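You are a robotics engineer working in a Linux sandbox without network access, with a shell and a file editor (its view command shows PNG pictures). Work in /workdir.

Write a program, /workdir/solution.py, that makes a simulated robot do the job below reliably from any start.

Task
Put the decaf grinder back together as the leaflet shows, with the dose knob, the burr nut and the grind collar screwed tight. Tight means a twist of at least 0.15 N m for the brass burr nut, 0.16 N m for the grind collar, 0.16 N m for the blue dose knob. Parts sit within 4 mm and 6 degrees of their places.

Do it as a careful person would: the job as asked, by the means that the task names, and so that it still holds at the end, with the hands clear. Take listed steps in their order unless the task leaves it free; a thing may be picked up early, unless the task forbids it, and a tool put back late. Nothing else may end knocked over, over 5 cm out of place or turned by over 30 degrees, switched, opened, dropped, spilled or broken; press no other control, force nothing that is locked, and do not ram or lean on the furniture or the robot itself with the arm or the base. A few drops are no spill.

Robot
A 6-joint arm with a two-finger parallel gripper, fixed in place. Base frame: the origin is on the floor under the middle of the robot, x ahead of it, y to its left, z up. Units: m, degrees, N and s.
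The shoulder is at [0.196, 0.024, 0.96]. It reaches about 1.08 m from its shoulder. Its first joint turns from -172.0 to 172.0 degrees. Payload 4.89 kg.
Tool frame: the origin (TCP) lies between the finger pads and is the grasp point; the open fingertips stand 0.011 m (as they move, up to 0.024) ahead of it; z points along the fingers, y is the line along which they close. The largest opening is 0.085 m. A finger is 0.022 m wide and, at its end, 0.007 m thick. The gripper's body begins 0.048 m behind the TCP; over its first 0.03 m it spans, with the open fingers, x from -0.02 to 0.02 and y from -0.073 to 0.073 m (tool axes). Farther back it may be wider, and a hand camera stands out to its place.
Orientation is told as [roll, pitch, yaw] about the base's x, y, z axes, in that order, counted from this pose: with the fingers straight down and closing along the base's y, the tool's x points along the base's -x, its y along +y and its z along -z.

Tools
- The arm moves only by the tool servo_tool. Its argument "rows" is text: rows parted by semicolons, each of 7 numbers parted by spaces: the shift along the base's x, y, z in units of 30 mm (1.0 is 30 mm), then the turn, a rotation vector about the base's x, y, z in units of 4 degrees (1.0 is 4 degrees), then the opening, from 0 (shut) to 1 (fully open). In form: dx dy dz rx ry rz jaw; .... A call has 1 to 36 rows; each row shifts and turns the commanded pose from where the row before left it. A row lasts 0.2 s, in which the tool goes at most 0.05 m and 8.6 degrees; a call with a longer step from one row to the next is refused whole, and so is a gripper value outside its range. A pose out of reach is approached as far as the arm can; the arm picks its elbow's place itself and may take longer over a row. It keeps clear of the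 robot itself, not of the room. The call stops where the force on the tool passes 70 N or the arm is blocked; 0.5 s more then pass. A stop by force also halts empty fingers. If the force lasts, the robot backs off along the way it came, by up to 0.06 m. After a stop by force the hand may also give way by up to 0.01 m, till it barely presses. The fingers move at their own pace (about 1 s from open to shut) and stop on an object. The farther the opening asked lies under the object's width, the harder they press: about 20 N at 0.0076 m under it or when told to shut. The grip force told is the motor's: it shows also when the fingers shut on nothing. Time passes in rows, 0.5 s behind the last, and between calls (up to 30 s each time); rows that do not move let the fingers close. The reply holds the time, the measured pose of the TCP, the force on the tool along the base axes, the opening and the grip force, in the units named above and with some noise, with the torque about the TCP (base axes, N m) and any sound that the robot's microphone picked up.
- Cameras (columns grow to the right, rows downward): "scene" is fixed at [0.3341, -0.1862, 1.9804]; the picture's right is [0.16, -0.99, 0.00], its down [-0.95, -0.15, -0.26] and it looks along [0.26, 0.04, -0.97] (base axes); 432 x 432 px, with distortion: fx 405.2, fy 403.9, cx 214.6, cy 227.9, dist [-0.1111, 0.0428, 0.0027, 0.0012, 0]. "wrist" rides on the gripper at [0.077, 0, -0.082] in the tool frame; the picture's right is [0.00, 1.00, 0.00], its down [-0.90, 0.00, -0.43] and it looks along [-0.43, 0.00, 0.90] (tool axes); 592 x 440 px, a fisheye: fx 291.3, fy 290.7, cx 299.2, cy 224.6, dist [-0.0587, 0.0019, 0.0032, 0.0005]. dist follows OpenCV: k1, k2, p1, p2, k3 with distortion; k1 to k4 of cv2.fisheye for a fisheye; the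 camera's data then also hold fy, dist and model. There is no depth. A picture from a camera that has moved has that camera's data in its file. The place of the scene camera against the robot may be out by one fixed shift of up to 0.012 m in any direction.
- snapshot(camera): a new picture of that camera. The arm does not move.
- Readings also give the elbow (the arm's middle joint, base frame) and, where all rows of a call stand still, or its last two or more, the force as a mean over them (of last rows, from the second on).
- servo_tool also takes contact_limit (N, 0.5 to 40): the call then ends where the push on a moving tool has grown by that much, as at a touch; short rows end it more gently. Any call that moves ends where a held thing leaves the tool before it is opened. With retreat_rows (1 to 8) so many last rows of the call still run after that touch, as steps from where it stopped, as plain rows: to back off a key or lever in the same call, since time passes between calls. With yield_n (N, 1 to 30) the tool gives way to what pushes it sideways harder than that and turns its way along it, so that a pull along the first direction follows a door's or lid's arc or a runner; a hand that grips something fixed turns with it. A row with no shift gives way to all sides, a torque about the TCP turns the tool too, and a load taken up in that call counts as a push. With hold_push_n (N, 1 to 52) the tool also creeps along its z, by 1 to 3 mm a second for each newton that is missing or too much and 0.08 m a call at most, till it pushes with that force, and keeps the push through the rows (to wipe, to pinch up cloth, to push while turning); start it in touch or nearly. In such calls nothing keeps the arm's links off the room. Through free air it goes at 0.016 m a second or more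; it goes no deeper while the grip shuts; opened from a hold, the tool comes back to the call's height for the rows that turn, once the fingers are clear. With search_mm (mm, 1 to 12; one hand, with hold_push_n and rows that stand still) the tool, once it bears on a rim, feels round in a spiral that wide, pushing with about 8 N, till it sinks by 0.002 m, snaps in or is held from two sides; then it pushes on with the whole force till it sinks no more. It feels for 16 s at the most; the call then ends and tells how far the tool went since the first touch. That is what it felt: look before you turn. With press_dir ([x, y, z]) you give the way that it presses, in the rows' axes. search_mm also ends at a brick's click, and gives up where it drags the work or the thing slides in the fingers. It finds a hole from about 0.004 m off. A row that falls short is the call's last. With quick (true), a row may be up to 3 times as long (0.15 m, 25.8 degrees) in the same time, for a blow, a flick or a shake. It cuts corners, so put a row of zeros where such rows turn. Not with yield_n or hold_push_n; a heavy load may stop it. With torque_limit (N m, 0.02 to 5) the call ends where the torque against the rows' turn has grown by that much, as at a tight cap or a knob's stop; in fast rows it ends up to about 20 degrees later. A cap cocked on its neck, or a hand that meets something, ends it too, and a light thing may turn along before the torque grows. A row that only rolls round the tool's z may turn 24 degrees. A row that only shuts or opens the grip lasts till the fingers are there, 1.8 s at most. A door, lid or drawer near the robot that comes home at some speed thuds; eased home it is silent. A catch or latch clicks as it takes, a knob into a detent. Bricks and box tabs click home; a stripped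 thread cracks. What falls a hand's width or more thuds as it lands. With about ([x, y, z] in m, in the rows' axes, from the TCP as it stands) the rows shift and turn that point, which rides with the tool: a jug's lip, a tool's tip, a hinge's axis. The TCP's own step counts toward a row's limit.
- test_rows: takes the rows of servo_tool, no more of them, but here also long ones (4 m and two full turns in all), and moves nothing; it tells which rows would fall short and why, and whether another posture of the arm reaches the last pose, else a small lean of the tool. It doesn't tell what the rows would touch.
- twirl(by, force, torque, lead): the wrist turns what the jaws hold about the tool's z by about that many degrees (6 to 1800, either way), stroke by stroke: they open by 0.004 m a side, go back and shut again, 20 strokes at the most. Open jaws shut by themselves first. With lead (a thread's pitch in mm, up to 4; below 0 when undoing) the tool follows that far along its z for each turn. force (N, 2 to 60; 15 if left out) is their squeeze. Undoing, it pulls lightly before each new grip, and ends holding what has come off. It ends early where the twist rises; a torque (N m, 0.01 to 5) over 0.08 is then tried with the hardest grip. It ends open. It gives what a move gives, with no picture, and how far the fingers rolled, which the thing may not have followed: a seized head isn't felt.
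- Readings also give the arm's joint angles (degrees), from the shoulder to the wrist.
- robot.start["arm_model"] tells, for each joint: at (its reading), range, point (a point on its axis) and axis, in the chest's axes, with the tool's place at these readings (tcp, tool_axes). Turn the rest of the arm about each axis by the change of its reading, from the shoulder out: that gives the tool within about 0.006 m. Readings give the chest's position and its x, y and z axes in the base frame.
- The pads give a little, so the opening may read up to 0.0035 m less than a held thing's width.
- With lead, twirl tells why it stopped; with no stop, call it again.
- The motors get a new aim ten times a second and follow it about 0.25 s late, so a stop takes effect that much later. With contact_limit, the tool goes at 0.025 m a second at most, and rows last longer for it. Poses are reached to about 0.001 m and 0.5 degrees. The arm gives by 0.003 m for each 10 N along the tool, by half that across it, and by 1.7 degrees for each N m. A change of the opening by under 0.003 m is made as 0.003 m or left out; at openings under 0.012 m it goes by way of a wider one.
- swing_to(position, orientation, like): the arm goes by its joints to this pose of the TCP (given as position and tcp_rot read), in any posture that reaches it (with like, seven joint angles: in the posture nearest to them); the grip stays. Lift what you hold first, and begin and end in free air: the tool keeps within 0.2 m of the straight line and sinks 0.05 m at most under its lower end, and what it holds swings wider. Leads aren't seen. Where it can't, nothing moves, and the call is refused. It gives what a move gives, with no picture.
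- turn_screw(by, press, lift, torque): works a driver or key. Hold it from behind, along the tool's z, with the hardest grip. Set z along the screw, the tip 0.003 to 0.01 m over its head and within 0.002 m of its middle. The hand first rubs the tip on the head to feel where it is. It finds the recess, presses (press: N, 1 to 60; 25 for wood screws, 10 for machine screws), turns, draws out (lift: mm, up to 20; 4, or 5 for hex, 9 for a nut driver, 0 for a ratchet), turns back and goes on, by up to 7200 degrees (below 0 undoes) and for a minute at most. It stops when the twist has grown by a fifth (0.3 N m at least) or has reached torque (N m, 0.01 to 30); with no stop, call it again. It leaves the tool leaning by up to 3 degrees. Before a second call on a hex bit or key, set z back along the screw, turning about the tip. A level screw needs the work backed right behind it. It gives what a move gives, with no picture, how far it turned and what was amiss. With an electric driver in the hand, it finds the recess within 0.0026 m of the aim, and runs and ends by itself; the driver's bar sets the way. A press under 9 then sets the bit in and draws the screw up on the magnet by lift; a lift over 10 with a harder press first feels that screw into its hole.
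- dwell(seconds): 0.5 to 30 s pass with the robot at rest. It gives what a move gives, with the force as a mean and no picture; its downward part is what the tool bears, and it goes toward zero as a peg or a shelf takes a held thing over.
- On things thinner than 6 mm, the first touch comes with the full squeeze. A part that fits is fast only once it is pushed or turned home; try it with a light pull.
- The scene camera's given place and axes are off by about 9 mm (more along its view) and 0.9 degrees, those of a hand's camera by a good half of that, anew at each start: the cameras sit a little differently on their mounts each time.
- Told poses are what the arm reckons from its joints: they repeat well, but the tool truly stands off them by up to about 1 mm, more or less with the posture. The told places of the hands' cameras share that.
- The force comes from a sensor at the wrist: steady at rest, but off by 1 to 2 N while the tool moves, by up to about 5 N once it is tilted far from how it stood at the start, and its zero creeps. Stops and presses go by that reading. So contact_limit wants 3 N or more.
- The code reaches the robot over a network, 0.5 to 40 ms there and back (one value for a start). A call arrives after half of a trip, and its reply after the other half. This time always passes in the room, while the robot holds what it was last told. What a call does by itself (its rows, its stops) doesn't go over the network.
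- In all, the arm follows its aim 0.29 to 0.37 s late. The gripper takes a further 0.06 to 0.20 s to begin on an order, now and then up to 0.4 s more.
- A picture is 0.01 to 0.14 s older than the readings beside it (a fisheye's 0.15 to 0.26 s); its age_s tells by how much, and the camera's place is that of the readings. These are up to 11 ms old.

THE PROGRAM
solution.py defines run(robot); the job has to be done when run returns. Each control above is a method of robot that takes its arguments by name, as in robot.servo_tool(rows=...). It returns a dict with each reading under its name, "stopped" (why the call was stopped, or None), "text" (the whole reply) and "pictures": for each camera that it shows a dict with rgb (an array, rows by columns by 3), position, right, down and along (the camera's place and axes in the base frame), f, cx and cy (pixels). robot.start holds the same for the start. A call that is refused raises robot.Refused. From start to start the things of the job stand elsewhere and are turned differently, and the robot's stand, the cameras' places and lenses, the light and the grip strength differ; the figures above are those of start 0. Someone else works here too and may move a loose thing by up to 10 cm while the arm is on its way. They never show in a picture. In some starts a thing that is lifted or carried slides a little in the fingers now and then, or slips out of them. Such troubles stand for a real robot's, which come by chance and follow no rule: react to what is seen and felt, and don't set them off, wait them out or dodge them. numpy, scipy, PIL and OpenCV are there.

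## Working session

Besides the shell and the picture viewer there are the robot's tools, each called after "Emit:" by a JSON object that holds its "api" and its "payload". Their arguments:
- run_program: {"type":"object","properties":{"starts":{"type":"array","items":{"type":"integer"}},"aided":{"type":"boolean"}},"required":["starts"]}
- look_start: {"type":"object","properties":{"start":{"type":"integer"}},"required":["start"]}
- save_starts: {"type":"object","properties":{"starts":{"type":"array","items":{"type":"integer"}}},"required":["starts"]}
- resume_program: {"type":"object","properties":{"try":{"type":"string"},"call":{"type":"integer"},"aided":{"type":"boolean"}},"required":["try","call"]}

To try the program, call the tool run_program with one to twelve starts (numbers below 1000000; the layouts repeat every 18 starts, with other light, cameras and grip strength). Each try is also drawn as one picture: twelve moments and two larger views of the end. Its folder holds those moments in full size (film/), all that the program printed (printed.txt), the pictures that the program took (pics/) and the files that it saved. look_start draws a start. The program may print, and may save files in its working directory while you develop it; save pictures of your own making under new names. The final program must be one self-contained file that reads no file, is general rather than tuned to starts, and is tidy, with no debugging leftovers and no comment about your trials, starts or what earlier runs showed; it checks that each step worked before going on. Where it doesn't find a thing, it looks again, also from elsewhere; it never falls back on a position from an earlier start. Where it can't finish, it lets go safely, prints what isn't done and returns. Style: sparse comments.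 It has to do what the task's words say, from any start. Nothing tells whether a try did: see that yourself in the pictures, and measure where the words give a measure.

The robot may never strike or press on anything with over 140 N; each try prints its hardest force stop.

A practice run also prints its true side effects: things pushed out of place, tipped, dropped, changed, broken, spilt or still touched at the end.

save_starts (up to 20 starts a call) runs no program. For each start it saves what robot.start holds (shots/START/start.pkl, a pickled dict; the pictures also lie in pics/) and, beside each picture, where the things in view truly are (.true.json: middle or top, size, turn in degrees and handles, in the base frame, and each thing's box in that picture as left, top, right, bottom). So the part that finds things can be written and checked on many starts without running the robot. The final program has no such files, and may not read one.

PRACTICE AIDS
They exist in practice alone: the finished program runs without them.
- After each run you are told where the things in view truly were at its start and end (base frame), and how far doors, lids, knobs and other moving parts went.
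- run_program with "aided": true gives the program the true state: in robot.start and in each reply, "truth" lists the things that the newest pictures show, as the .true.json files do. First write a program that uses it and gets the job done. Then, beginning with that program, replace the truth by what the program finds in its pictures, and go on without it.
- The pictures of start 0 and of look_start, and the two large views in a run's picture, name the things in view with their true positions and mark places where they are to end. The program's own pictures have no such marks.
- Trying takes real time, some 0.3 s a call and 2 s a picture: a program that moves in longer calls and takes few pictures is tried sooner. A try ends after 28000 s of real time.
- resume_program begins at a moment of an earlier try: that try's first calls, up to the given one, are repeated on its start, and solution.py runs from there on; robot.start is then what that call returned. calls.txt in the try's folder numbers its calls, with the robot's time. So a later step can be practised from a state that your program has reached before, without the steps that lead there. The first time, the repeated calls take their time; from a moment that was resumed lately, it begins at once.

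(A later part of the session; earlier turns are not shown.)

Emit:
{"api": "run_program", "payload": {"starts": [1,6,15], "aided": true}}

```text
start 1: the program ran to its end; ended at 35 s after 26 calls; force stops 0; side effects: none; picture: runs/007_start1/film.png
truly, at the start (base frame, m): grounds pan middle [0.16, -0.585, 0.753], turned -40.0 degrees; dosing star middle [0.346, -0.602, 0.753], turned -141.0 degrees; green sweeper middle [0.269, -0.673, 0.748], turned 78.0 degrees; clear doser ring middle [0.266, -0.909, 0.771], turned -54.0 degrees; silver doser lid middle [0.054, -0.747, 0.755], turned -75.0 degrees; lower burr middle [0.657, -0.151, 0.753], turned -40.0 degrees; small spring middle [0.369, -0.309, 0.748], turned 132.0 degrees; small spring middle [0.314, -0.415, 0.748], turned -99.0 degrees; upper burr carrier middle [0.659, -0.412, 0.767], turned -47.0 degrees; red stop pin middle [0.611, -0.219, 0.771], turned -13.0 degrees; bean hopper middle [0.441, -0.669, 0.795], turned -134.0 degrees; finger guard middle [0.147, -0.807, 0.77], turned -55.0 degrees; black hopper lid middle [0.447, -0.871, 0.755], turned -115.0 degrees; blue dose knob middle [0.607, -0.338, 0.747], turned 167.0 degrees; brass burr nut middle [0.484, -0.179, 0.747], turned -86.0 degrees; grind collar middle [0.803, -0.294, 0.769], turned -59.0 degrees
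truly, at the end (base frame, m): grounds pan middle [0.16, -0.585, 0.753], turned -40.0 degrees; dosing star middle [0.346, -0.602, 0.753], turned -141.0 degrees; green sweeper middle [0.269, -0.673, 0.748], turned 78.0 degrees; clear doser ring middle [0.266, -0.909, 0.771], turned -54.0 degrees; silver doser lid middle [0.054, -0.747, 0.755], turned -75.0 degrees; lower burr middle [0.657, -0.151, 0.753], turned -40.0 degrees; small spring middle [0.369, -0.309, 0.748], turned 132.0 degrees; small spring middle [0.314, -0.415, 0.748], turned -99.0 degrees; small spring middle [0.519, -0.215, 0.748], turned 93.0 degrees; upper burr carrier middle [0.659, -0.412, 0.767], turned -47.0 degrees; red stop pin middle [0.611, -0.219, 0.771], turned -13.0 degrees; bean hopper middle [0.441, -0.669, 0.795], turned -134.0 degrees; finger guard middle [0.147, -0.807, 0.77], turned -55.0 degrees; black hopper lid middle [0.447, -0.871, 0.755], turned -115.0 degrees; blue dose knob middle [0.607, -0.338, 0.747], turned 167.0 degrees; brass burr nut middle [0.484, -0.179, 0.747], turned -86.0 degrees
[ 0.511 -0.516  0.74 ] -45.0 -> [ 0.5088 -0.5092  0.7439] -45.01 [-0.2  1.4  4.2] 0.5787511649580616

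start 6: the program ran to its end; ended at 36 s after 26 calls; force stops 0; side effects: none; picture: runs/007_start6/film.png
truly, at the start (base frame, m): grounds pan middle [0.453, -0.408, 0.753], turned 4.0 degrees; dosing star middle [0.599, -0.191, 0.753], turned -93.0 degrees; green sweeper middle [0.507, -0.266, 0.748], turned -14.0 degrees; clear doser ring middle [0.63, -0.339, 0.771], turned -82.0 degrees; silver doser lid middle [0.592, -0.478, 0.755], turned -48.0 degrees; lower burr middle [0.636, 0.099, 0.753], turned -9.0 degrees; small spring middle [0.447, 0.332, 0.748], turned -36.0 degrees; small spring middle [0.436, 0.088, 0.748], turned -105.0 degrees; small spring middle [0.53, 0.299, 0.748], turned 54.0 degrees; upper burr carrier middle [0.756, 0.103, 0.767], turned -83.0 degrees; red stop pin middle [0.424, -0.203, 0.763], turned 105.0 degrees; bean hopper middle [0.836, -0.18, 0.778], turned 103.0 degrees; finger guard middle [0.78, -0.445, 0.77], turned 178.0 degrees; black hopper lid middle [0.88, -0.347, 0.755], turned -3.0 degrees; blue dose knob middle [0.576, 0.168, 0.747], turned 159.0 degrees; brass burr nut middle [0.763, 0.196, 0.747], turned 75.0 degrees
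truly, at the end (base frame, m): grounds pan middle [0.453, -0.408, 0.753], turned 4.0 degrees; dosing star middle [0.599, -0.191, 0.753], turned -93.0 degrees; green sweeper middle [0.507, -0.266, 0.748], turned -14.0 degrees; clear doser ring middle [0.63, -0.339, 0.771], turned -82.0 degrees; silver doser lid middle [0.592, -0.478, 0.755], turned -48.0 degrees; lower burr middle [0.636, 0.099, 0.753], turned -9.0 degrees; small spring middle [0.447, 0.332, 0.748], turned -36.0 degrees; small spring middle [0.436, 0.088, 0.748], turned -105.0 degrees; small spring middle [0.53, 0.299, 0.748], turned 54.0 degrees; upper burr carrier middle [0.756, 0.103, 0.767], turned -83.0 degrees; red stop pin middle [0.424, -0.203, 0.763], turned 105.0 degrees; bean hopper middle [0.836, -0.18, 0.778], turned 103.0 degrees; finger guard middle [0.78, -0.445, 0.77], turned 178.0 degrees; black hopper lid middle [0.88, -0.347, 0.755], turned -3.0 degrees; blue dose knob middle [0.576, 0.168, 0.747], turned 159.0 degrees; brass burr nut middle [0.763, 0.196, 0.747], turned 75.0 degrees
[ 0.665 -0.05   0.74 ] 0.0 -> [ 0.6695 -0.0486  0.7444] 0.77 [-2.1  1.2  9.1] 0.5307119590507212

start 15: the program ran to its end; ended at 36 s after 26 calls; force stops 0; side effects: none; picture: runs/007_start15/film.png
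truly, at the start (base frame, m): grounds pan middle [0.411, -0.209, 0.753], turned 71.0 degrees; dosing star middle [0.535, -0.148, 0.753], turned 100.0 degrees; green sweeper middle [0.39, -0.004, 0.748], turned -57.0 degrees; clear doser ring middle [0.545, -0.27, 0.771], turned -90.0 degrees; silver doser lid middle [0.498, -0.401, 0.755], turned 22.0 degrees; lower burr middle [0.558, 0.166, 0.753], turned -3.0 degrees; small spring middle [0.414, 0.364, 0.748], turned -43.0 degrees; small spring middle [0.703, 0.339, 0.748], turned -73.0 degrees; small spring middle [0.365, 0.098, 0.748], turned 17.0 degrees; upper burr carrier middle [0.661, 0.145, 0.767], turned 7.0 degrees; red stop pin middle [0.499, 0.125, 0.763], turned -127.0 degrees; bean hopper middle [0.855, -0.064, 0.79], turned 3.0 degrees; finger guard middle [0.855, -0.381, 0.77], turned -84.0 degrees; black hopper lid middle [0.715, -0.306, 0.755], turned -82.0 degrees; blue dose knob middle [0.386, 0.208, 0.747], turned 29.0 degrees; brass burr nut middle [0.554, 0.443, 0.747], turned 1.0 degrees
truly, at the end (base frame, m): grounds pan middle [0.411, -0.209, 0.753], turned 71.0 degrees; dosing star middle [0.535, -0.148, 0.753], turned 100.0 degrees; green sweeper middle [0.39, -0.004, 0.748], turned -57.0 degrees; clear doser ring middle [0.545, -0.27, 0.771], turned -90.0 degrees; silver doser lid middle [0.498, -0.401, 0.755], turned 22.0 degrees; lower burr middle [0.558, 0.166, 0.753], turned -3.0 degrees; small spring middle [0.414, 0.364, 0.748], turned -43.0 degrees; small spring middle [0.703, 0.339, 0.748], turned -73.0 degrees; small spring middle [0.365, 0.098, 0.748], turned 17.0 degrees; upper burr carrier middle [0.661, 0.145, 0.767], turned 7.0 degrees; red stop pin middle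 [0.499, 0.125, 0.763], turned -127.0 degrees; bean hopper middle [0.855, -0.064, 0.79], turned 3.0 degrees; finger guard middle [0.855, -0.381, 0.77], turned -84.0 degrees; black hopper lid middle [0.715, -0.306, 0.755], turned -82.0 degrees; blue dose knob middle [0.386, 0.208, 0.747], turned 29.0 degrees; brass burr nut middle [0.554, 0.443, 0.747], turned 1.0 degrees
[0.62  0.005 0.74 ] 0.0 -> [6.192e-01 2.000e-04 7.436e-01] 0.34 [ 0.8 -4.7  8.8] 0.5770750988142292
```

```bash
cd /workdir; ls runs
```

```text
002_start1
003_start0
004_start0
005_start0
006_start0
007_start1
007_start15
007_start6
```

```bash
cd /workdir; ls; ls src dev tmp runs; wc -l src/* dev/*
```

```text
build.py
dev
lib0.py
main_leaf.py
main_m.py
main_survey.py
main_t.py
pics
runs
shots
sol.py
solution.py
src
start0
tmp
dev:
collect.py

runs:
002_start1
003_start0
004_start0
005_start0
006_start0
007_start1
007_start15
007_start6

src:
10_base.py
20_shapes.py
30_view.py
40_grinder.py
50_hand.py

tmp:
a.png
b.png
ba.py
c.png
cal0.npy
meas.py
mont.py
show.py
t1.py
   94 src/10_base.py
  141 src/20_shapes.py
  129 src/30_view.py
   47 src/40_grinder.py
   83 src/50_hand.py
   25 dev/collect.py
  519 total
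```

```bash
cd /workdir; cat src/10_base.py src/20_shapes.py src/30_view.py
```

```text
"""Assembles the decaf grinder as its leaflet shows, guided by the hand camera and by touch."""
import math

import cv2
import numpy as np
from scipy.spatial.transform import Rotation

MM = 0.001
UP = np.array([0.0, 0.0, 1.0])
FINGERS_DOWN = np.diag([-1.0, 1.0, -1.0])
LENS = np.array([0.077, 0.0, -0.082])
FULL_GAP = 0.085


class Trouble(Exception):
    """A step went wrong in a way that a new attempt may mend."""


class GiveUp(Exception):
    """The job cannot be carried on."""


def vec(x, y, z=0.0):
    return np.array([x, y, z], float)


def norm(v):
    return float(np.linalg.norm(v))


def unit(v):
    return np.asarray(v, float) / max(norm(v), 1e-12)


def wrap(angle, period=360.0):
    return (angle + period / 2) % period - period / 2


def heading(v):
    return math.degrees(math.atan2(v[1], v[0]))


def toward(yaw):
    return vec(math.cos(math.radians(yaw)), math.sin(math.radians(yaw)))


def spin(axis, degrees):
    return cv2.Rodrigues(np.asarray(axis, float) * math.radians(degrees))[0]


def angle_between(a, b):
    return math.degrees(math.acos(np.clip(unit(a) @ unit(b), -1, 1)))


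def tool_axes(yaw, lean=0.0):
    """Fingers down, the camera looking toward yaw; lean tips the fingers that way too."""
    return spin(UP, yaw) @ spin((0, 1, 0), -lean) @ FINGERS_DOWN


def tip_reach(gap):
    """How far the fingertips stand ahead of the TCP."""
    return float(np.interp(gap / MM, (0, 12, 25, 42, 59, 72, 85), (24.2, 24.4, 24.1, 22.3, 19.2, 15.7, 11.1))) * MM


class Pose:
    def __init__(self, p=(0, 0, 0), R=np.eye(3)):
        self.p, self.R = np.array(p, float), R

    def __call__(self, points):
        return np.asarray(points, float) @ self.R.T + self.p

    def __mul__(self, other):
        return Pose(self(other.p), self.R @ other.R)

    def inv(self):
        return Pose(-self.p @ self.R, self.R.T)

    def moved(self, shift):
        return Pose(self.p + shift, self.R)

    def turned(self, R, about):
        return Pose(R @ (self.p - about) + about, R @ self.R)

    @property
    def yaw(self):
        return heading(self.R[:, 0])

    @property
    def axis(self):
        return self.R[:, 2]

    @property
    def tilt(self):
        return angle_between(self.axis, UP)
class Round:
    """A cylinder or cone about a vertical axis, with an optional bore; given in mm."""

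    def __init__(self, z0, z1, r, top=None, bore=0.0, wall=None, at=(0, 0), tone=None):
        self.z0, self.z1, self.tone = z0 * MM, z1 * MM, tone
        self.at = vec(*at) * MM
        self.outer = np.array([r, r if top is None else top]) * MM
        self.inner = np.full(2, bore * MM) if wall is None else self.outer - wall * MM

    def holds(self, P, margin=0.0):
        r, z = np.hypot(P[..., 0] - self.at[0], P[..., 1] - self.at[1]), P[..., 2]
        t = np.clip((z - self.z0) / (self.z1 - self.z0), 0, 1)
        inside = (z > self.z0 - margin) & (z < self.z1 + margin)
        inside &= r < self.outer[0] + t * (self.outer[1] - self.outer[0]) + margin
        if self.inner.any():
            inside &= r > self.inner[0] + t * (self.inner[1] - self.inner[0]) - margin
        return inside

    def ring(self, r, z, step):
        a = np.linspace(0, 2 * np.pi, int(np.clip(2 * np.pi * r / step, 12, 72)), endpoint=False)
        out = np.c_[np.cos(a), np.sin(a), 0 * a]
        return self.at + z * UP + r * out, np.cross(UP, out)

    def edges(self, eye, step):
        found = [self.ring(r, z, step) for radii in (self.outer, self.inner)
                 for r, z in zip(radii, (self.z0, self.z1)) if r > 0]
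        d = eye - self.at
        r_eye = self.outer[0] + (d[2] - self.z0) / (self.z1 - self.z0) * (self.outer[1] - self.outer[0])
        cosine = r_eye / max(math.hypot(d[0], d[1]), 1e-9)
        if abs(cosine) < 1:
            for side in (-1, 1):
                out = toward(heading(d) + side * math.degrees(math.acos(cosine)))
                found.append(segment(self.at + out * self.outer[0] + self.z0 * UP,
                                     self.at + out * self.outer[1] + self.z1 * UP, step))
        return found

    def skin(self, step):
        n = max(1, int((self.z1 - self.z0) / step))
        rings = [(self.outer[0] + t * (self.outer[1] - self.outer[0]), self.z0 + t * (self.z1 - self.z0))
                 for t in (np.arange(n) + 0.5) / n]
        for k, z in enumerate((self.z0, self.z1)):
            n = max(1, int((self.outer[k] - self.inner[k]) / step))
            rings += [(self.inner[k] + t * (self.outer[k] - self.inner[k]), z) for t in (np.arange(n) + 0.5) / n]
        return np.vstack([self.ring(r, z, step)[0] for r, z in rings])


class Block:
    """A box, turned by yaw about the vertical axis; given in mm."""

    def __init__(self, xs, ys, zs, yaw=0.0, tone=None):
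        self.span = np.sort(np.array([xs, ys, zs], float), axis=1) * MM
        self.R, self.tone = spin(UP, yaw), tone

    def holds(self, P, margin=0.0):
        Q = P @ self.R
        return ((Q > self.span[:, 0] - margin) & (Q < self.span[:, 1] + margin)).all(-1)

    def edges(self, eye, step):
        found = []
        for k in range(3):
            for i, j in ((0, 0), (0, 1), (1, 0), (1, 1)):
                ends = np.zeros((2, 3))
                ends[:, k] = self.span[k]
                ends[:, k - 1], ends[:, k - 2] = self.span[k - 1, i], self.span[k - 2, j]
                found.append(segment(*ends @ self.R.T, step))
        return found

    def skin(self, step):
        counts = np.maximum(1, np.ptp(self.span, axis=1) // step).astype(int)
        inner = [lo + (np.arange(n) + 0.5) / n * (hi - lo) for (lo, hi), n in zip(self.span, counts)]
        faces = [np.stack(np.meshgrid(*inner[:k], self.span[k], *inner[k + 1:]), -1).reshape(-1, 3) for k in range(3)]
        return np.vstack(faces) @ self.R.T


def segment(a, b, step):
    n = max(1, int(norm(b - a) / step))
    return a + ((np.arange(n) + 0.5) / n)[:, None] * (b - a), np.tile(unit(b - a), (n, 1))


class Shape:
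    """A union of rounds and blocks."""

    def __init__(self, *solids, step=2.5, clear=False):
        self.solids, self.step, self.clear = solids, step * MM, clear
        skins = [s.skin(self.step) for s in solids]
        self.skin = np.vstack(skins)
        self.tones = np.concatenate([[s.tone or ''] * len(k) for s, k in zip(solids, skins)])
        self.corners = np.vstack([p for s in solids for p, _ in s.edges(UP, self.step)])
        self.middle = (self.corners.min(0) + self.corners.max(0)) / 2
        self.radius = np.linalg.norm(self.corners - self.middle, axis=1).max()
        self.height = self.corners[:, 2].max()

    def holds(self, P, margin=0.0):
        return np.any([s.holds(P, margin) for s in self.solids], axis=0)

    def hides(self, P, eye):
        if self.clear:
            return np.zeros(len(P), bool)
        rays = eye - P
        rays /= np.linalg.norm(rays, axis=1, keepdims=True)
        steps = np.geomspace(0.8 * MM, 2 * self.radius, 36)
        return self.holds(P[:, None] + steps[:, None] * rays[:, None], -0.1 * MM).any(1)

    def outline(self, eye):
        """Points and directions of the edges that show from eye."""
        P, T = map(np.vstack, zip(*[e for s in self.solids for e in s.edges(eye, self.step)]))
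        shown = ~self.hides(P, eye)
        return P[shown], T[shown]


def finger_shape(gap):
    """The hand in the tool frame."""
    half, tip = gap / MM / 2, tip_reach(gap) / MM
    solids = [Round(-170, -68, 40), Block((-20, 20), (-40, 40), (-100, -62))]
    for s in (-1, 1):
        solids += [Block((-11, 11), (s * half, s * (half + 7)), (tip - 38, tip - 3)),
                   Block((-7.5, 7.5), (s * half, s * (half + 7)), (tip - 3, tip)),
                   Block((-7.5, 7.5), (s * (half + 7), s * (half + 14)), (tip - 40, tip - 10)),
                   Block((-13, 13), (s * half, s * (half + 31)), (tip - 60, tip - 43)),
                   Block((-19, 19), (s * min(half, 12 + 0.3 * half), s * min(half + 44, 73)), (-85, tip - 60))]
    return Shape(*solids, step=6)


# The grinder's frame lies on the table under the tower; x points from the doser to the tower.
DOSER = vec(-120, 0) * MM
BOSS = vec(0, -68) * MM
POSTS = [toward(a) * 44 * MM for a in (0, 120, 240)]
GRINDER = Shape(
    Block((-170, 140), (-72, 72), (5, 18)),
    Block((55, 128), (-40, 40), (18, 45)),
    Block((-80, -50), (-22, 22), (72, 92)),
    Block((-70, -52), (-16, 16), (120, 145)),
    Round(18, 168, 55),
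    Round(168, 171, 53),
    Round(171, 188, 53, bore=35),
    Round(171, 208, 3.6),
    Round(147, 173, 9, bore=4, at=(0, -68)),
    Round(84, 95, 47, at=(-120, 0)),
    Round(95, 108, 43, bore=40, at=(-120, 0)),
    Round(95, 148, 3.6, at=(-120, 0)),
    *[Round(188, 212, 2.5, at=p[:2] / MM) for p in POSTS], step=4)
class View:
    """A picture of the hand's fisheye camera, with the tool's pose and opening at that time."""

    def __init__(self, picture, tool, gap, mount=None):
        self.rgb, self.tool, self.gap = picture['rgb'], tool, gap
        u, _, vt = np.linalg.svd(np.array([picture[k] for k in ('right', 'down', 'along')], float).T)
        self.told = Pose(picture['position'], u @ vt)
        self.camera = self.told * (mount or Pose())
        self.focal = np.array([picture['f'], picture.get('fy', picture['f'])])
        self.centre = np.array([picture['cx'], picture['cy']])
        self.dist = picture['dist']
        self.soft = cv2.GaussianBlur(np.sqrt(self.rgb.astype(np.float32) / 255), (0, 0), 0.8)
        self.cache = {}

    def lens(self, Q):
        x, y, z = Q[..., 0], Q[..., 1], Q[..., 2]
        r = np.hypot(x, y) + 1e-12
        t = np.minimum(np.arctan2(r, z), 1.7)
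        k, s = self.dist, t * t
        g = t * (1 + s * (k[0] + s * (k[1] + s * (k[2] + s * k[3])))) / r
        return np.stack([x * g, y * g], -1) * self.focal + self.centre

    def project(self, P):
        return self.lens((P - self.camera.p) @ self.camera.R)

    def rays(self, uv):
        q = (np.asarray(uv, float) - self.centre) / self.focal
        d = np.linalg.norm(q, axis=-1, keepdims=True) + 1e-12
        k, t = self.dist, d
        for _ in range(8):
            s = t * t
            t = d / (1 + s * (k[0] + s * (k[1] + s * (k[2] + s * k[3]))))
        return np.concatenate([q * np.sin(t) / d, np.cos(t)], -1) @ self.camera.R.T

    def at_height(self, uv, z):
        d = self.rays(uv)
        return self.camera.p + d * ((z - self.camera.p[2]) / np.minimum(d[..., 2:], -1e-3))

    def paint(self, shape, pose, mask=None):
        """The pixels that a shape covers."""
        mask = np.zeros(self.rgb.shape[:2], np.uint8) if mask is None else mask
        for solid in shape.solids:
            uv = self.project(pose(np.vstack([p for p, _ in solid.edges(UP, 3 * MM)])))
            cv2.fillConvexPoly(mask, cv2.convexHull(np.round(uv * 8).astype(np.int32)), 1, shift=3)
        return mask

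    @property
    def free(self):
        """1 where the picture shows something other than the hand or the lens's rim."""
        if 'free' not in self.cache:
            rows, cols = self.rgb.shape[:2]
            hand = Shape(*finger_shape(self.gap).solids[1:], step=20)
            mask = 1 - cv2.dilate(self.paint(hand, self.tool), np.ones((3, 3), np.uint8))
            v, u = np.mgrid[:rows, :cols]
            mask[np.hypot(u - self.centre[0], v - self.centre[1]) > cols / 2 - 12] = 0
            mask[:3] = mask[-3:] = 0
            self.cache['free'] = mask
        return self.cache['free']

    def trace(self, uv, across, reach):
        """How far along `across` the strongest edge lies from each point, and its strength."""
        s = np.arange(-reach - 0.75, reach + 0.76, 0.25)
        line = uv[:, None] + s[:, None] * across[:, None]
        along = across[:, None, ::-1] * (1, -1)
        profile = sum(sample(self.soft, line + k * along, cv2.INTER_CUBIC) for k in (-1, 0, 1)) / 3
        slope = np.linalg.norm(profile[:, 4:] - profile[:, :-4], axis=2)
        peak = slope[:, 1:-1] * ((slope[:, 1:-1] >= slope[:, 2:]) & (slope[:, 1:-1] >= slope[:, :-2]))
        s = s[3:-3]
        best = (peak * (1 - 0.5 * (s / (reach + 0.5)) ** 2)).argmax(1)
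        return s[best], peak[np.arange(len(uv)), best]


def sample(image, uv, how=cv2.INTER_LINEAR):
    shape = uv.shape[:-1]
    flat = uv.reshape(-1, 2).astype(np.float32)
    padded = np.zeros((len(flat) // 1024 + 1, 1024, 2), np.float32)
    padded.reshape(-1, 2)[:len(flat)] = flat
    out = cv2.remap(image, padded, None, how)
    return out.reshape((-1,) + image.shape[2:])[:len(flat)].reshape(shape + image.shape[2:])


def across_edges(project, P, T):
    uv = project(P)
    t = project(P + T * 1e-4) - uv
    t /= np.linalg.norm(t, axis=-1, keepdims=True) + 1e-12
    return uv, t[..., ::-1] * (1, -1)


def fit_edges(targets, x, spread, reaches):
    """Moves model edges onto picture edges.

    Each target is (view, place, outline): place(x) is the model's pose in the camera's frame, and
    outline(eye) gives its edges. spread is how far each unknown may be expected from its first value.
    Returns the unknowns and the share of edge points that were matched.
    """
    x0, spread = np.array(x, float), np.array(spread, float)
    x, share = x0.copy(), 0.0
    for reach in reaches:
        matches, total = [], 0
        for view, place, outline, masked in targets:
            pose = place(x)
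            P, T = outline(pose.inv().p)
            uv, across = across_edges(lambda Q: view.lens(pose(Q)), P, T)
            if masked is not None:
                shown = sample(masked, uv, cv2.INTER_NEAREST) > 0
                P, uv, across = P[shown], uv[shown], across[shown]
            if len(P):
                shift, strength = view.trace(uv, across, reach)
                good = strength > 0.012
                total += len(P)
                matches.append((view, place, P[good], (uv + shift[:, None] * across)[good], across[good],
                                np.minimum(strength[good] / 0.04, 1)))
        if sum(len(m[2]) for m in matches) < 8:
            return x, 0.0

        def misses(y):
            return np.concatenate([((v.lens(place(y)(P)) - hit) * across).sum(1)
                                   for v, place, P, hit, across, _ in matches])

        trust = np.concatenate([m[5] for m in matches])
        r = misses(x)
        J = np.stack([(misses(x + d * 0.01) - r) / 0.01 for d in np.diag(spread)], 1)
        step = np.zeros(len(x))
        for width in np.geomspace(reach / 2, max(reach / 5, 0.4), 5):
            w = trust / (1 + ((r + J @ step) / width) ** 2)
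            step = -np.linalg.solve(J.T @ (J * w[:, None]) + np.eye(len(x)), J.T @ (w * r) + (x - x0) / spread)
        x = x + step * spread
        share = float((abs(r + J @ step) < 0.8).sum() / total)
    return x, share
```

```bash
cd /workdir; cat src/40_grinder.py src/50_hand.py dev/collect.py build.py; cat tmp/t1.py tmp/mont.py
```

```text
def find_grinder(view, table):
    """The rough pose of the teal base plate, from its outline on the table; None if it is not seen."""
    cell = 5 * MM
    x, y = np.meshgrid(np.arange(0.1, 1.3, cell), np.arange(-1.0, 1.0, cell))
    uv = view.project(np.stack([x, y, 0 * x + table + 15 * MM], -1))
    rgb = sample(view.soft, uv) ** 2
    seen = sample(view.free, uv, cv2.INTER_NEAREST) > 0
    white = np.percentile(rgb[seen], 85, axis=0)
    r, g, b = np.moveaxis(rgb / white, -1, 0)
    teal = (seen & (g > 1.15 * r + 0.01) & (b > 1.3 * r + 0.01) & (b > g) & (r < 0.5)).astype(np.float32)
    teal = np.maximum(teal, np.float32(0.6) * (seen & (r < 0.3) & (g > 0.95 * r)))
    light = (seen & (np.minimum(r, g) > 0.45)).astype(np.float32)
    u, v = np.meshgrid(*[np.arange(-44, 45) * cell] * 2)
    best = (0.0, None, None)
    for yaw in range(-90, 90, 3):
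        c, s, _ = toward(yaw)
        out = np.maximum(abs(u * c + v * s) - 155 * MM, abs(v * c - u * s) - 72 * MM)
        rim, around = (out < 0) & (out > -25 * MM), (out > 3 * MM) & (out < 25 * MM)
        score = (cv2.filter2D(teal - 0.5 * light, -1, rim / rim.sum())
                 + cv2.filter2D(0.5 * light - teal, -1, around / around.sum()))
        k = np.unravel_index(score.argmax(), score.shape)
        if score[k] > best[0]:
            best = (score[k], vec(x[k], y[k], table), yaw)
    if best[0] < 0.55:
        return None

    def edge_share(pose):
        target = (view, lambda q: view.camera.inv() * pose.moved(vec(*q)), GRINDER.outline, view.free)
        return fit_edges([target], (0, 0), (5 * MM, 5 * MM), (4, 2, 1.5))[1]

    return max((Pose(best[1] + toward(yaw) * 15 * MM, spin(UP, yaw)) for yaw in (best[2], best[2] + 180)),
               key=edge_share)


def calibrate(views, grinder):
    """The grinder's pose and the camera's error on its mount, from views of the grinder."""
    def mount(x):
        return Pose(x[4:7], cv2.Rodrigues(x[7:])[0])

    def pose(x):
        return Pose(grinder.p + x[:3], spin(UP, x[3]) @ grinder.R)

    x = np.zeros(10)
    spread = [8 * MM, 8 * MM, 3 * MM, 3] + [5 * MM] * 3 + [0.01] * 3
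    targets = [(v, lambda q, v=v: (v.told * mount(q)).inv() * pose(q), GRINDER.outline, v.free) for v in views]
    x, share = fit_edges(targets, x, spread, (12, 10, 8, 6, 4, 3, 2, 1.5, 1.5))
    return pose(x), mount(x), share
def split_turn(R):
    """A tool orientation as the rotation vector that tips it and the yaw before that."""
    axis = np.cross(-UP, R[:, 2])
    tip = unit(axis) * math.radians(angle_between(-UP, R[:, 2]))
    return tip, heading((cv2.Rodrigues(-tip)[0] @ R @ FINGERS_DOWN)[:, 0])


class Hand:
    """Moves the tool through poses and takes its pictures."""

    def __init__(self, robot):
        self.robot, self.reading = robot, robot.start
        self.jaw, self.mount = 1.0, Pose()
        model = robot.start['arm_model']
        self.column = np.array(model['point'][0]) * (1, 1, 0)
        self.wrist_offset = float((np.array(model['tcp']) - self.column) @ np.array(model['axis'][1]))

    @property
    def pose(self):
        R = Rotation.from_euler('xyz', self.reading['tcp_rot'], degrees=True).as_matrix()
        return Pose(self.reading['position'], R @ FINGERS_DOWN)

    @property
    def gap(self):
        return self.reading['finger_gap']

    def look(self):
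        return View(self.robot.snapshot(camera='wrist')['pictures']['wrist'], self.pose, self.gap, self.mount)

    def easy_yaw(self, p):
        """The yaw at which the last joint stands in the middle of its range."""
        d = (p - self.column) * (1, 1, 0)
        return heading(d) - math.degrees(math.asin(np.clip(-self.wrist_offset / norm(d), -1, 1)))

    def twist(self, pose):
        return wrap(split_turn(pose.R)[1] - self.easy_yaw(pose.p))

    def rows(self, poses, step=0.048, turn=8.0, start=None):
        """Rows that lead straight from pose to pose, never rolling the wrist past its end."""
        rows, a = [], start or self.pose
        for b in poses:
            tips = [split_turn(k.R)[0] for k in (a, b)]
            yaws = [self.easy_yaw(k.p) + self.twist(k) for k in (a, b)]
            swing = math.degrees(norm(tips[1] - tips[0])) + abs(yaws[1] - yaws[0])
            n = max(1, math.ceil(norm(b.p - a.p) / step), math.ceil(swing / turn))
            if rows:
                rows.append(np.zeros(6))
            last = a.R
            for t in np.arange(1, n + 1) / n:
                R = cv2.Rodrigues(tips[0] + t * (tips[1] - tips[0]))[0] @ tool_axes(yaws[0] + t * (yaws[1] - yaws[0]))
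                rows.append(np.r_[(b.p - a.p) / n / 0.03, Rotation.from_matrix(R @ last.T).as_rotvec(degrees=True) / 4])
                last = R
            a = b
        return rows

    def text(self, rows):
        return '; '.join(' '.join(f'{v:.5f}' for v in (*row, self.jaw)) for row in rows)

    def send(self, rows, **options):
        """Runs the rows; returns why they stopped, if they did."""
        for i in range(0, len(rows), 36):
            self.reading = self.robot.servo_tool(rows=self.text(rows[i:i + 36]), **options)
            if self.reading['stopped']:
                break
        return self.reading['stopped']

    def move(self, *poses, step=0.048, turn=8.0, rest=2, **options):
        return self.send(self.rows(poses, step, turn) + [np.zeros(6)] * rest, **options)

    def shift(self, by, step=0.02, **options):
        n = max(1, math.ceil(norm(by) / step))
        return self.send([np.r_[np.asarray(by) / n / 0.03, 0, 0, 0]] * n, **options)

    def can_reach(self, *poses):
        rows = self.rows(poses, step=0.15, turn=30.0)
        try:
            return 'would fall short' not in self.robot.test_rows(rows=self.text([r for r in rows if r.any()] or rows))
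        except self.robot.Refused:
            return False

    def set_gap(self, gap):
        self.jaw = float(np.clip(gap / FULL_GAP, 0, 1))
        self.send([np.zeros(6)])
import pickle, time
LOG = []
def _look(self, tag=''):
    r = self.robot.snapshot(camera='wrist')
    LOG.append(dict(pictures=r['pictures'], truth=r.get('truth'), tag=tag, state={k: v for k, v in self.reading.items() if k not in ('truth', 'pictures')}))
    return View(r['pictures']['wrist'], self.pose, self.gap, self.mount)
Hand.look = _look
def run(robot):
    try: job(robot)
    finally: pickle.dump(LOG, open('log.pkl', 'wb'))
def job(robot):
    h = Hand(robot); t0 = time.time()
    for y in (-0.12, -0.4, 0.15):
        h.move(Pose((0.62, y, 1.2), tool_axes(0)))
        v = h.look('over'); g = find_grinder(v, 0.74)
        if g: break
    V = []
    for p, yaw, lean in (((-60, 0, 300), 90, 0), ((-60, 0, 300), 0, 0), ((-60, 0, 300), -90, 0), ((-130, 0, 260), 0, 20)):
        h.move(g * Pose(vec(*p) * MM, tool_axes(yaw, lean))); V.append(h.look('cal'))
    g2, m, share = calibrate(V, g)
    print(g.p.round(3), g.yaw, '->', g2.p.round(4), round(g2.yaw, 2), (m.p * 1000).round(1), share)
    h.mount = m
    for x, y in ((-170, 130), (-170, 380), (50, 380), (50, 130), (50, -130), (50, -380), (-170, -380), (-170, -130)):
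        s = h.move(g2 * Pose(vec(x, y, 280) * MM, tool_axes(0))); h.look('survey')
        if s: print(s)
import sys, glob
parts = [open(f).read().strip('\n') for f in sorted(glob.glob('src/*.py'))] + [open(f).read().strip('\n') for f in sys.argv[1:]]
open('solution.py', 'w').write('\n\n\n'.join(parts) + '\n')
open('sol.py', 'w').write('\n\n\n'.join(open(f).read().strip('\n') for f in sorted(glob.glob('src/*.py'))) + '\n')
import sys,pickle,time; sys.path.insert(0,'.'); sys.path.insert(0,'tmp')
from sol import *
from mont import mont
def mkview(r,st,mount=None):
    return View(r['pictures']['wrist'],Pose(st['position'],Rotation.from_euler('xyz',st['tcp_rot'],degrees=True).as_matrix()@FINGERS_DOWN),st['finger_gap'],mount)
def draw(v,items,scale=2,free=True):
    im=(255*(v.rgb[...,::-1]/255.)**0.7).astype(np.uint8); im=cv2.resize(im,None,fx=scale,fy=scale,interpolation=cv2.INTER_CUBIC)
    for sh,pose in items:
        P,T=sh.outline(pose.inv()(v.camera.p)); 
        for u in (v.project(pose(P))+0.5)*scale-0.5: cv2.circle(im,(int(round(u[0])),int(round(u[1]))),0 if scale<3 else 1,(0,0,255),-1)
    if free:
        cs,_=cv2.findContours(cv2.resize(v.free,None,fx=scale,fy=scale,interpolation=0),cv2.RETR_LIST,cv2.CHAIN_APPROX_NONE); cv2.drawContours(im,cs,-1,(0,255,0),1)
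    return im[::-1,::-1].copy()
import sys, cv2, numpy as np
def mont(files, cols, out, scale=1.0, labels=None):
    ims=[cv2.imread(f) if isinstance(f,str) else f for f in files]
    ims=[cv2.resize(i,None,fx=scale,fy=scale,interpolation=cv2.INTER_CUBIC if scale>1 else cv2.INTER_AREA) for i in ims]
    h=max(i.shape[0] for i in ims); w=max(i.shape[1] for i in ims)
    rows=(len(ims)+cols-1)//cols
    M=np.zeros((rows*h,cols*w,3),np.uint8)
    for k,i in enumerate(ims):
        r,c=divmod(k,cols); M[r*h:r*h+i.shape[0],c*w:c*w+i.shape[1]]=i
        if labels: cv2.putText(M,str(labels[k]),(c*w+4,r*h+16),0,0.55,(0,255,255),2)
    cv2.imwrite(out,M)
if __name__=='__main__':
    mont(sys.argv[4:],int(sys.argv[2]),sys.argv[1],float(sys.argv[3]),[f.split('/')[-1][:12] for f in sys.argv[4:]])
```

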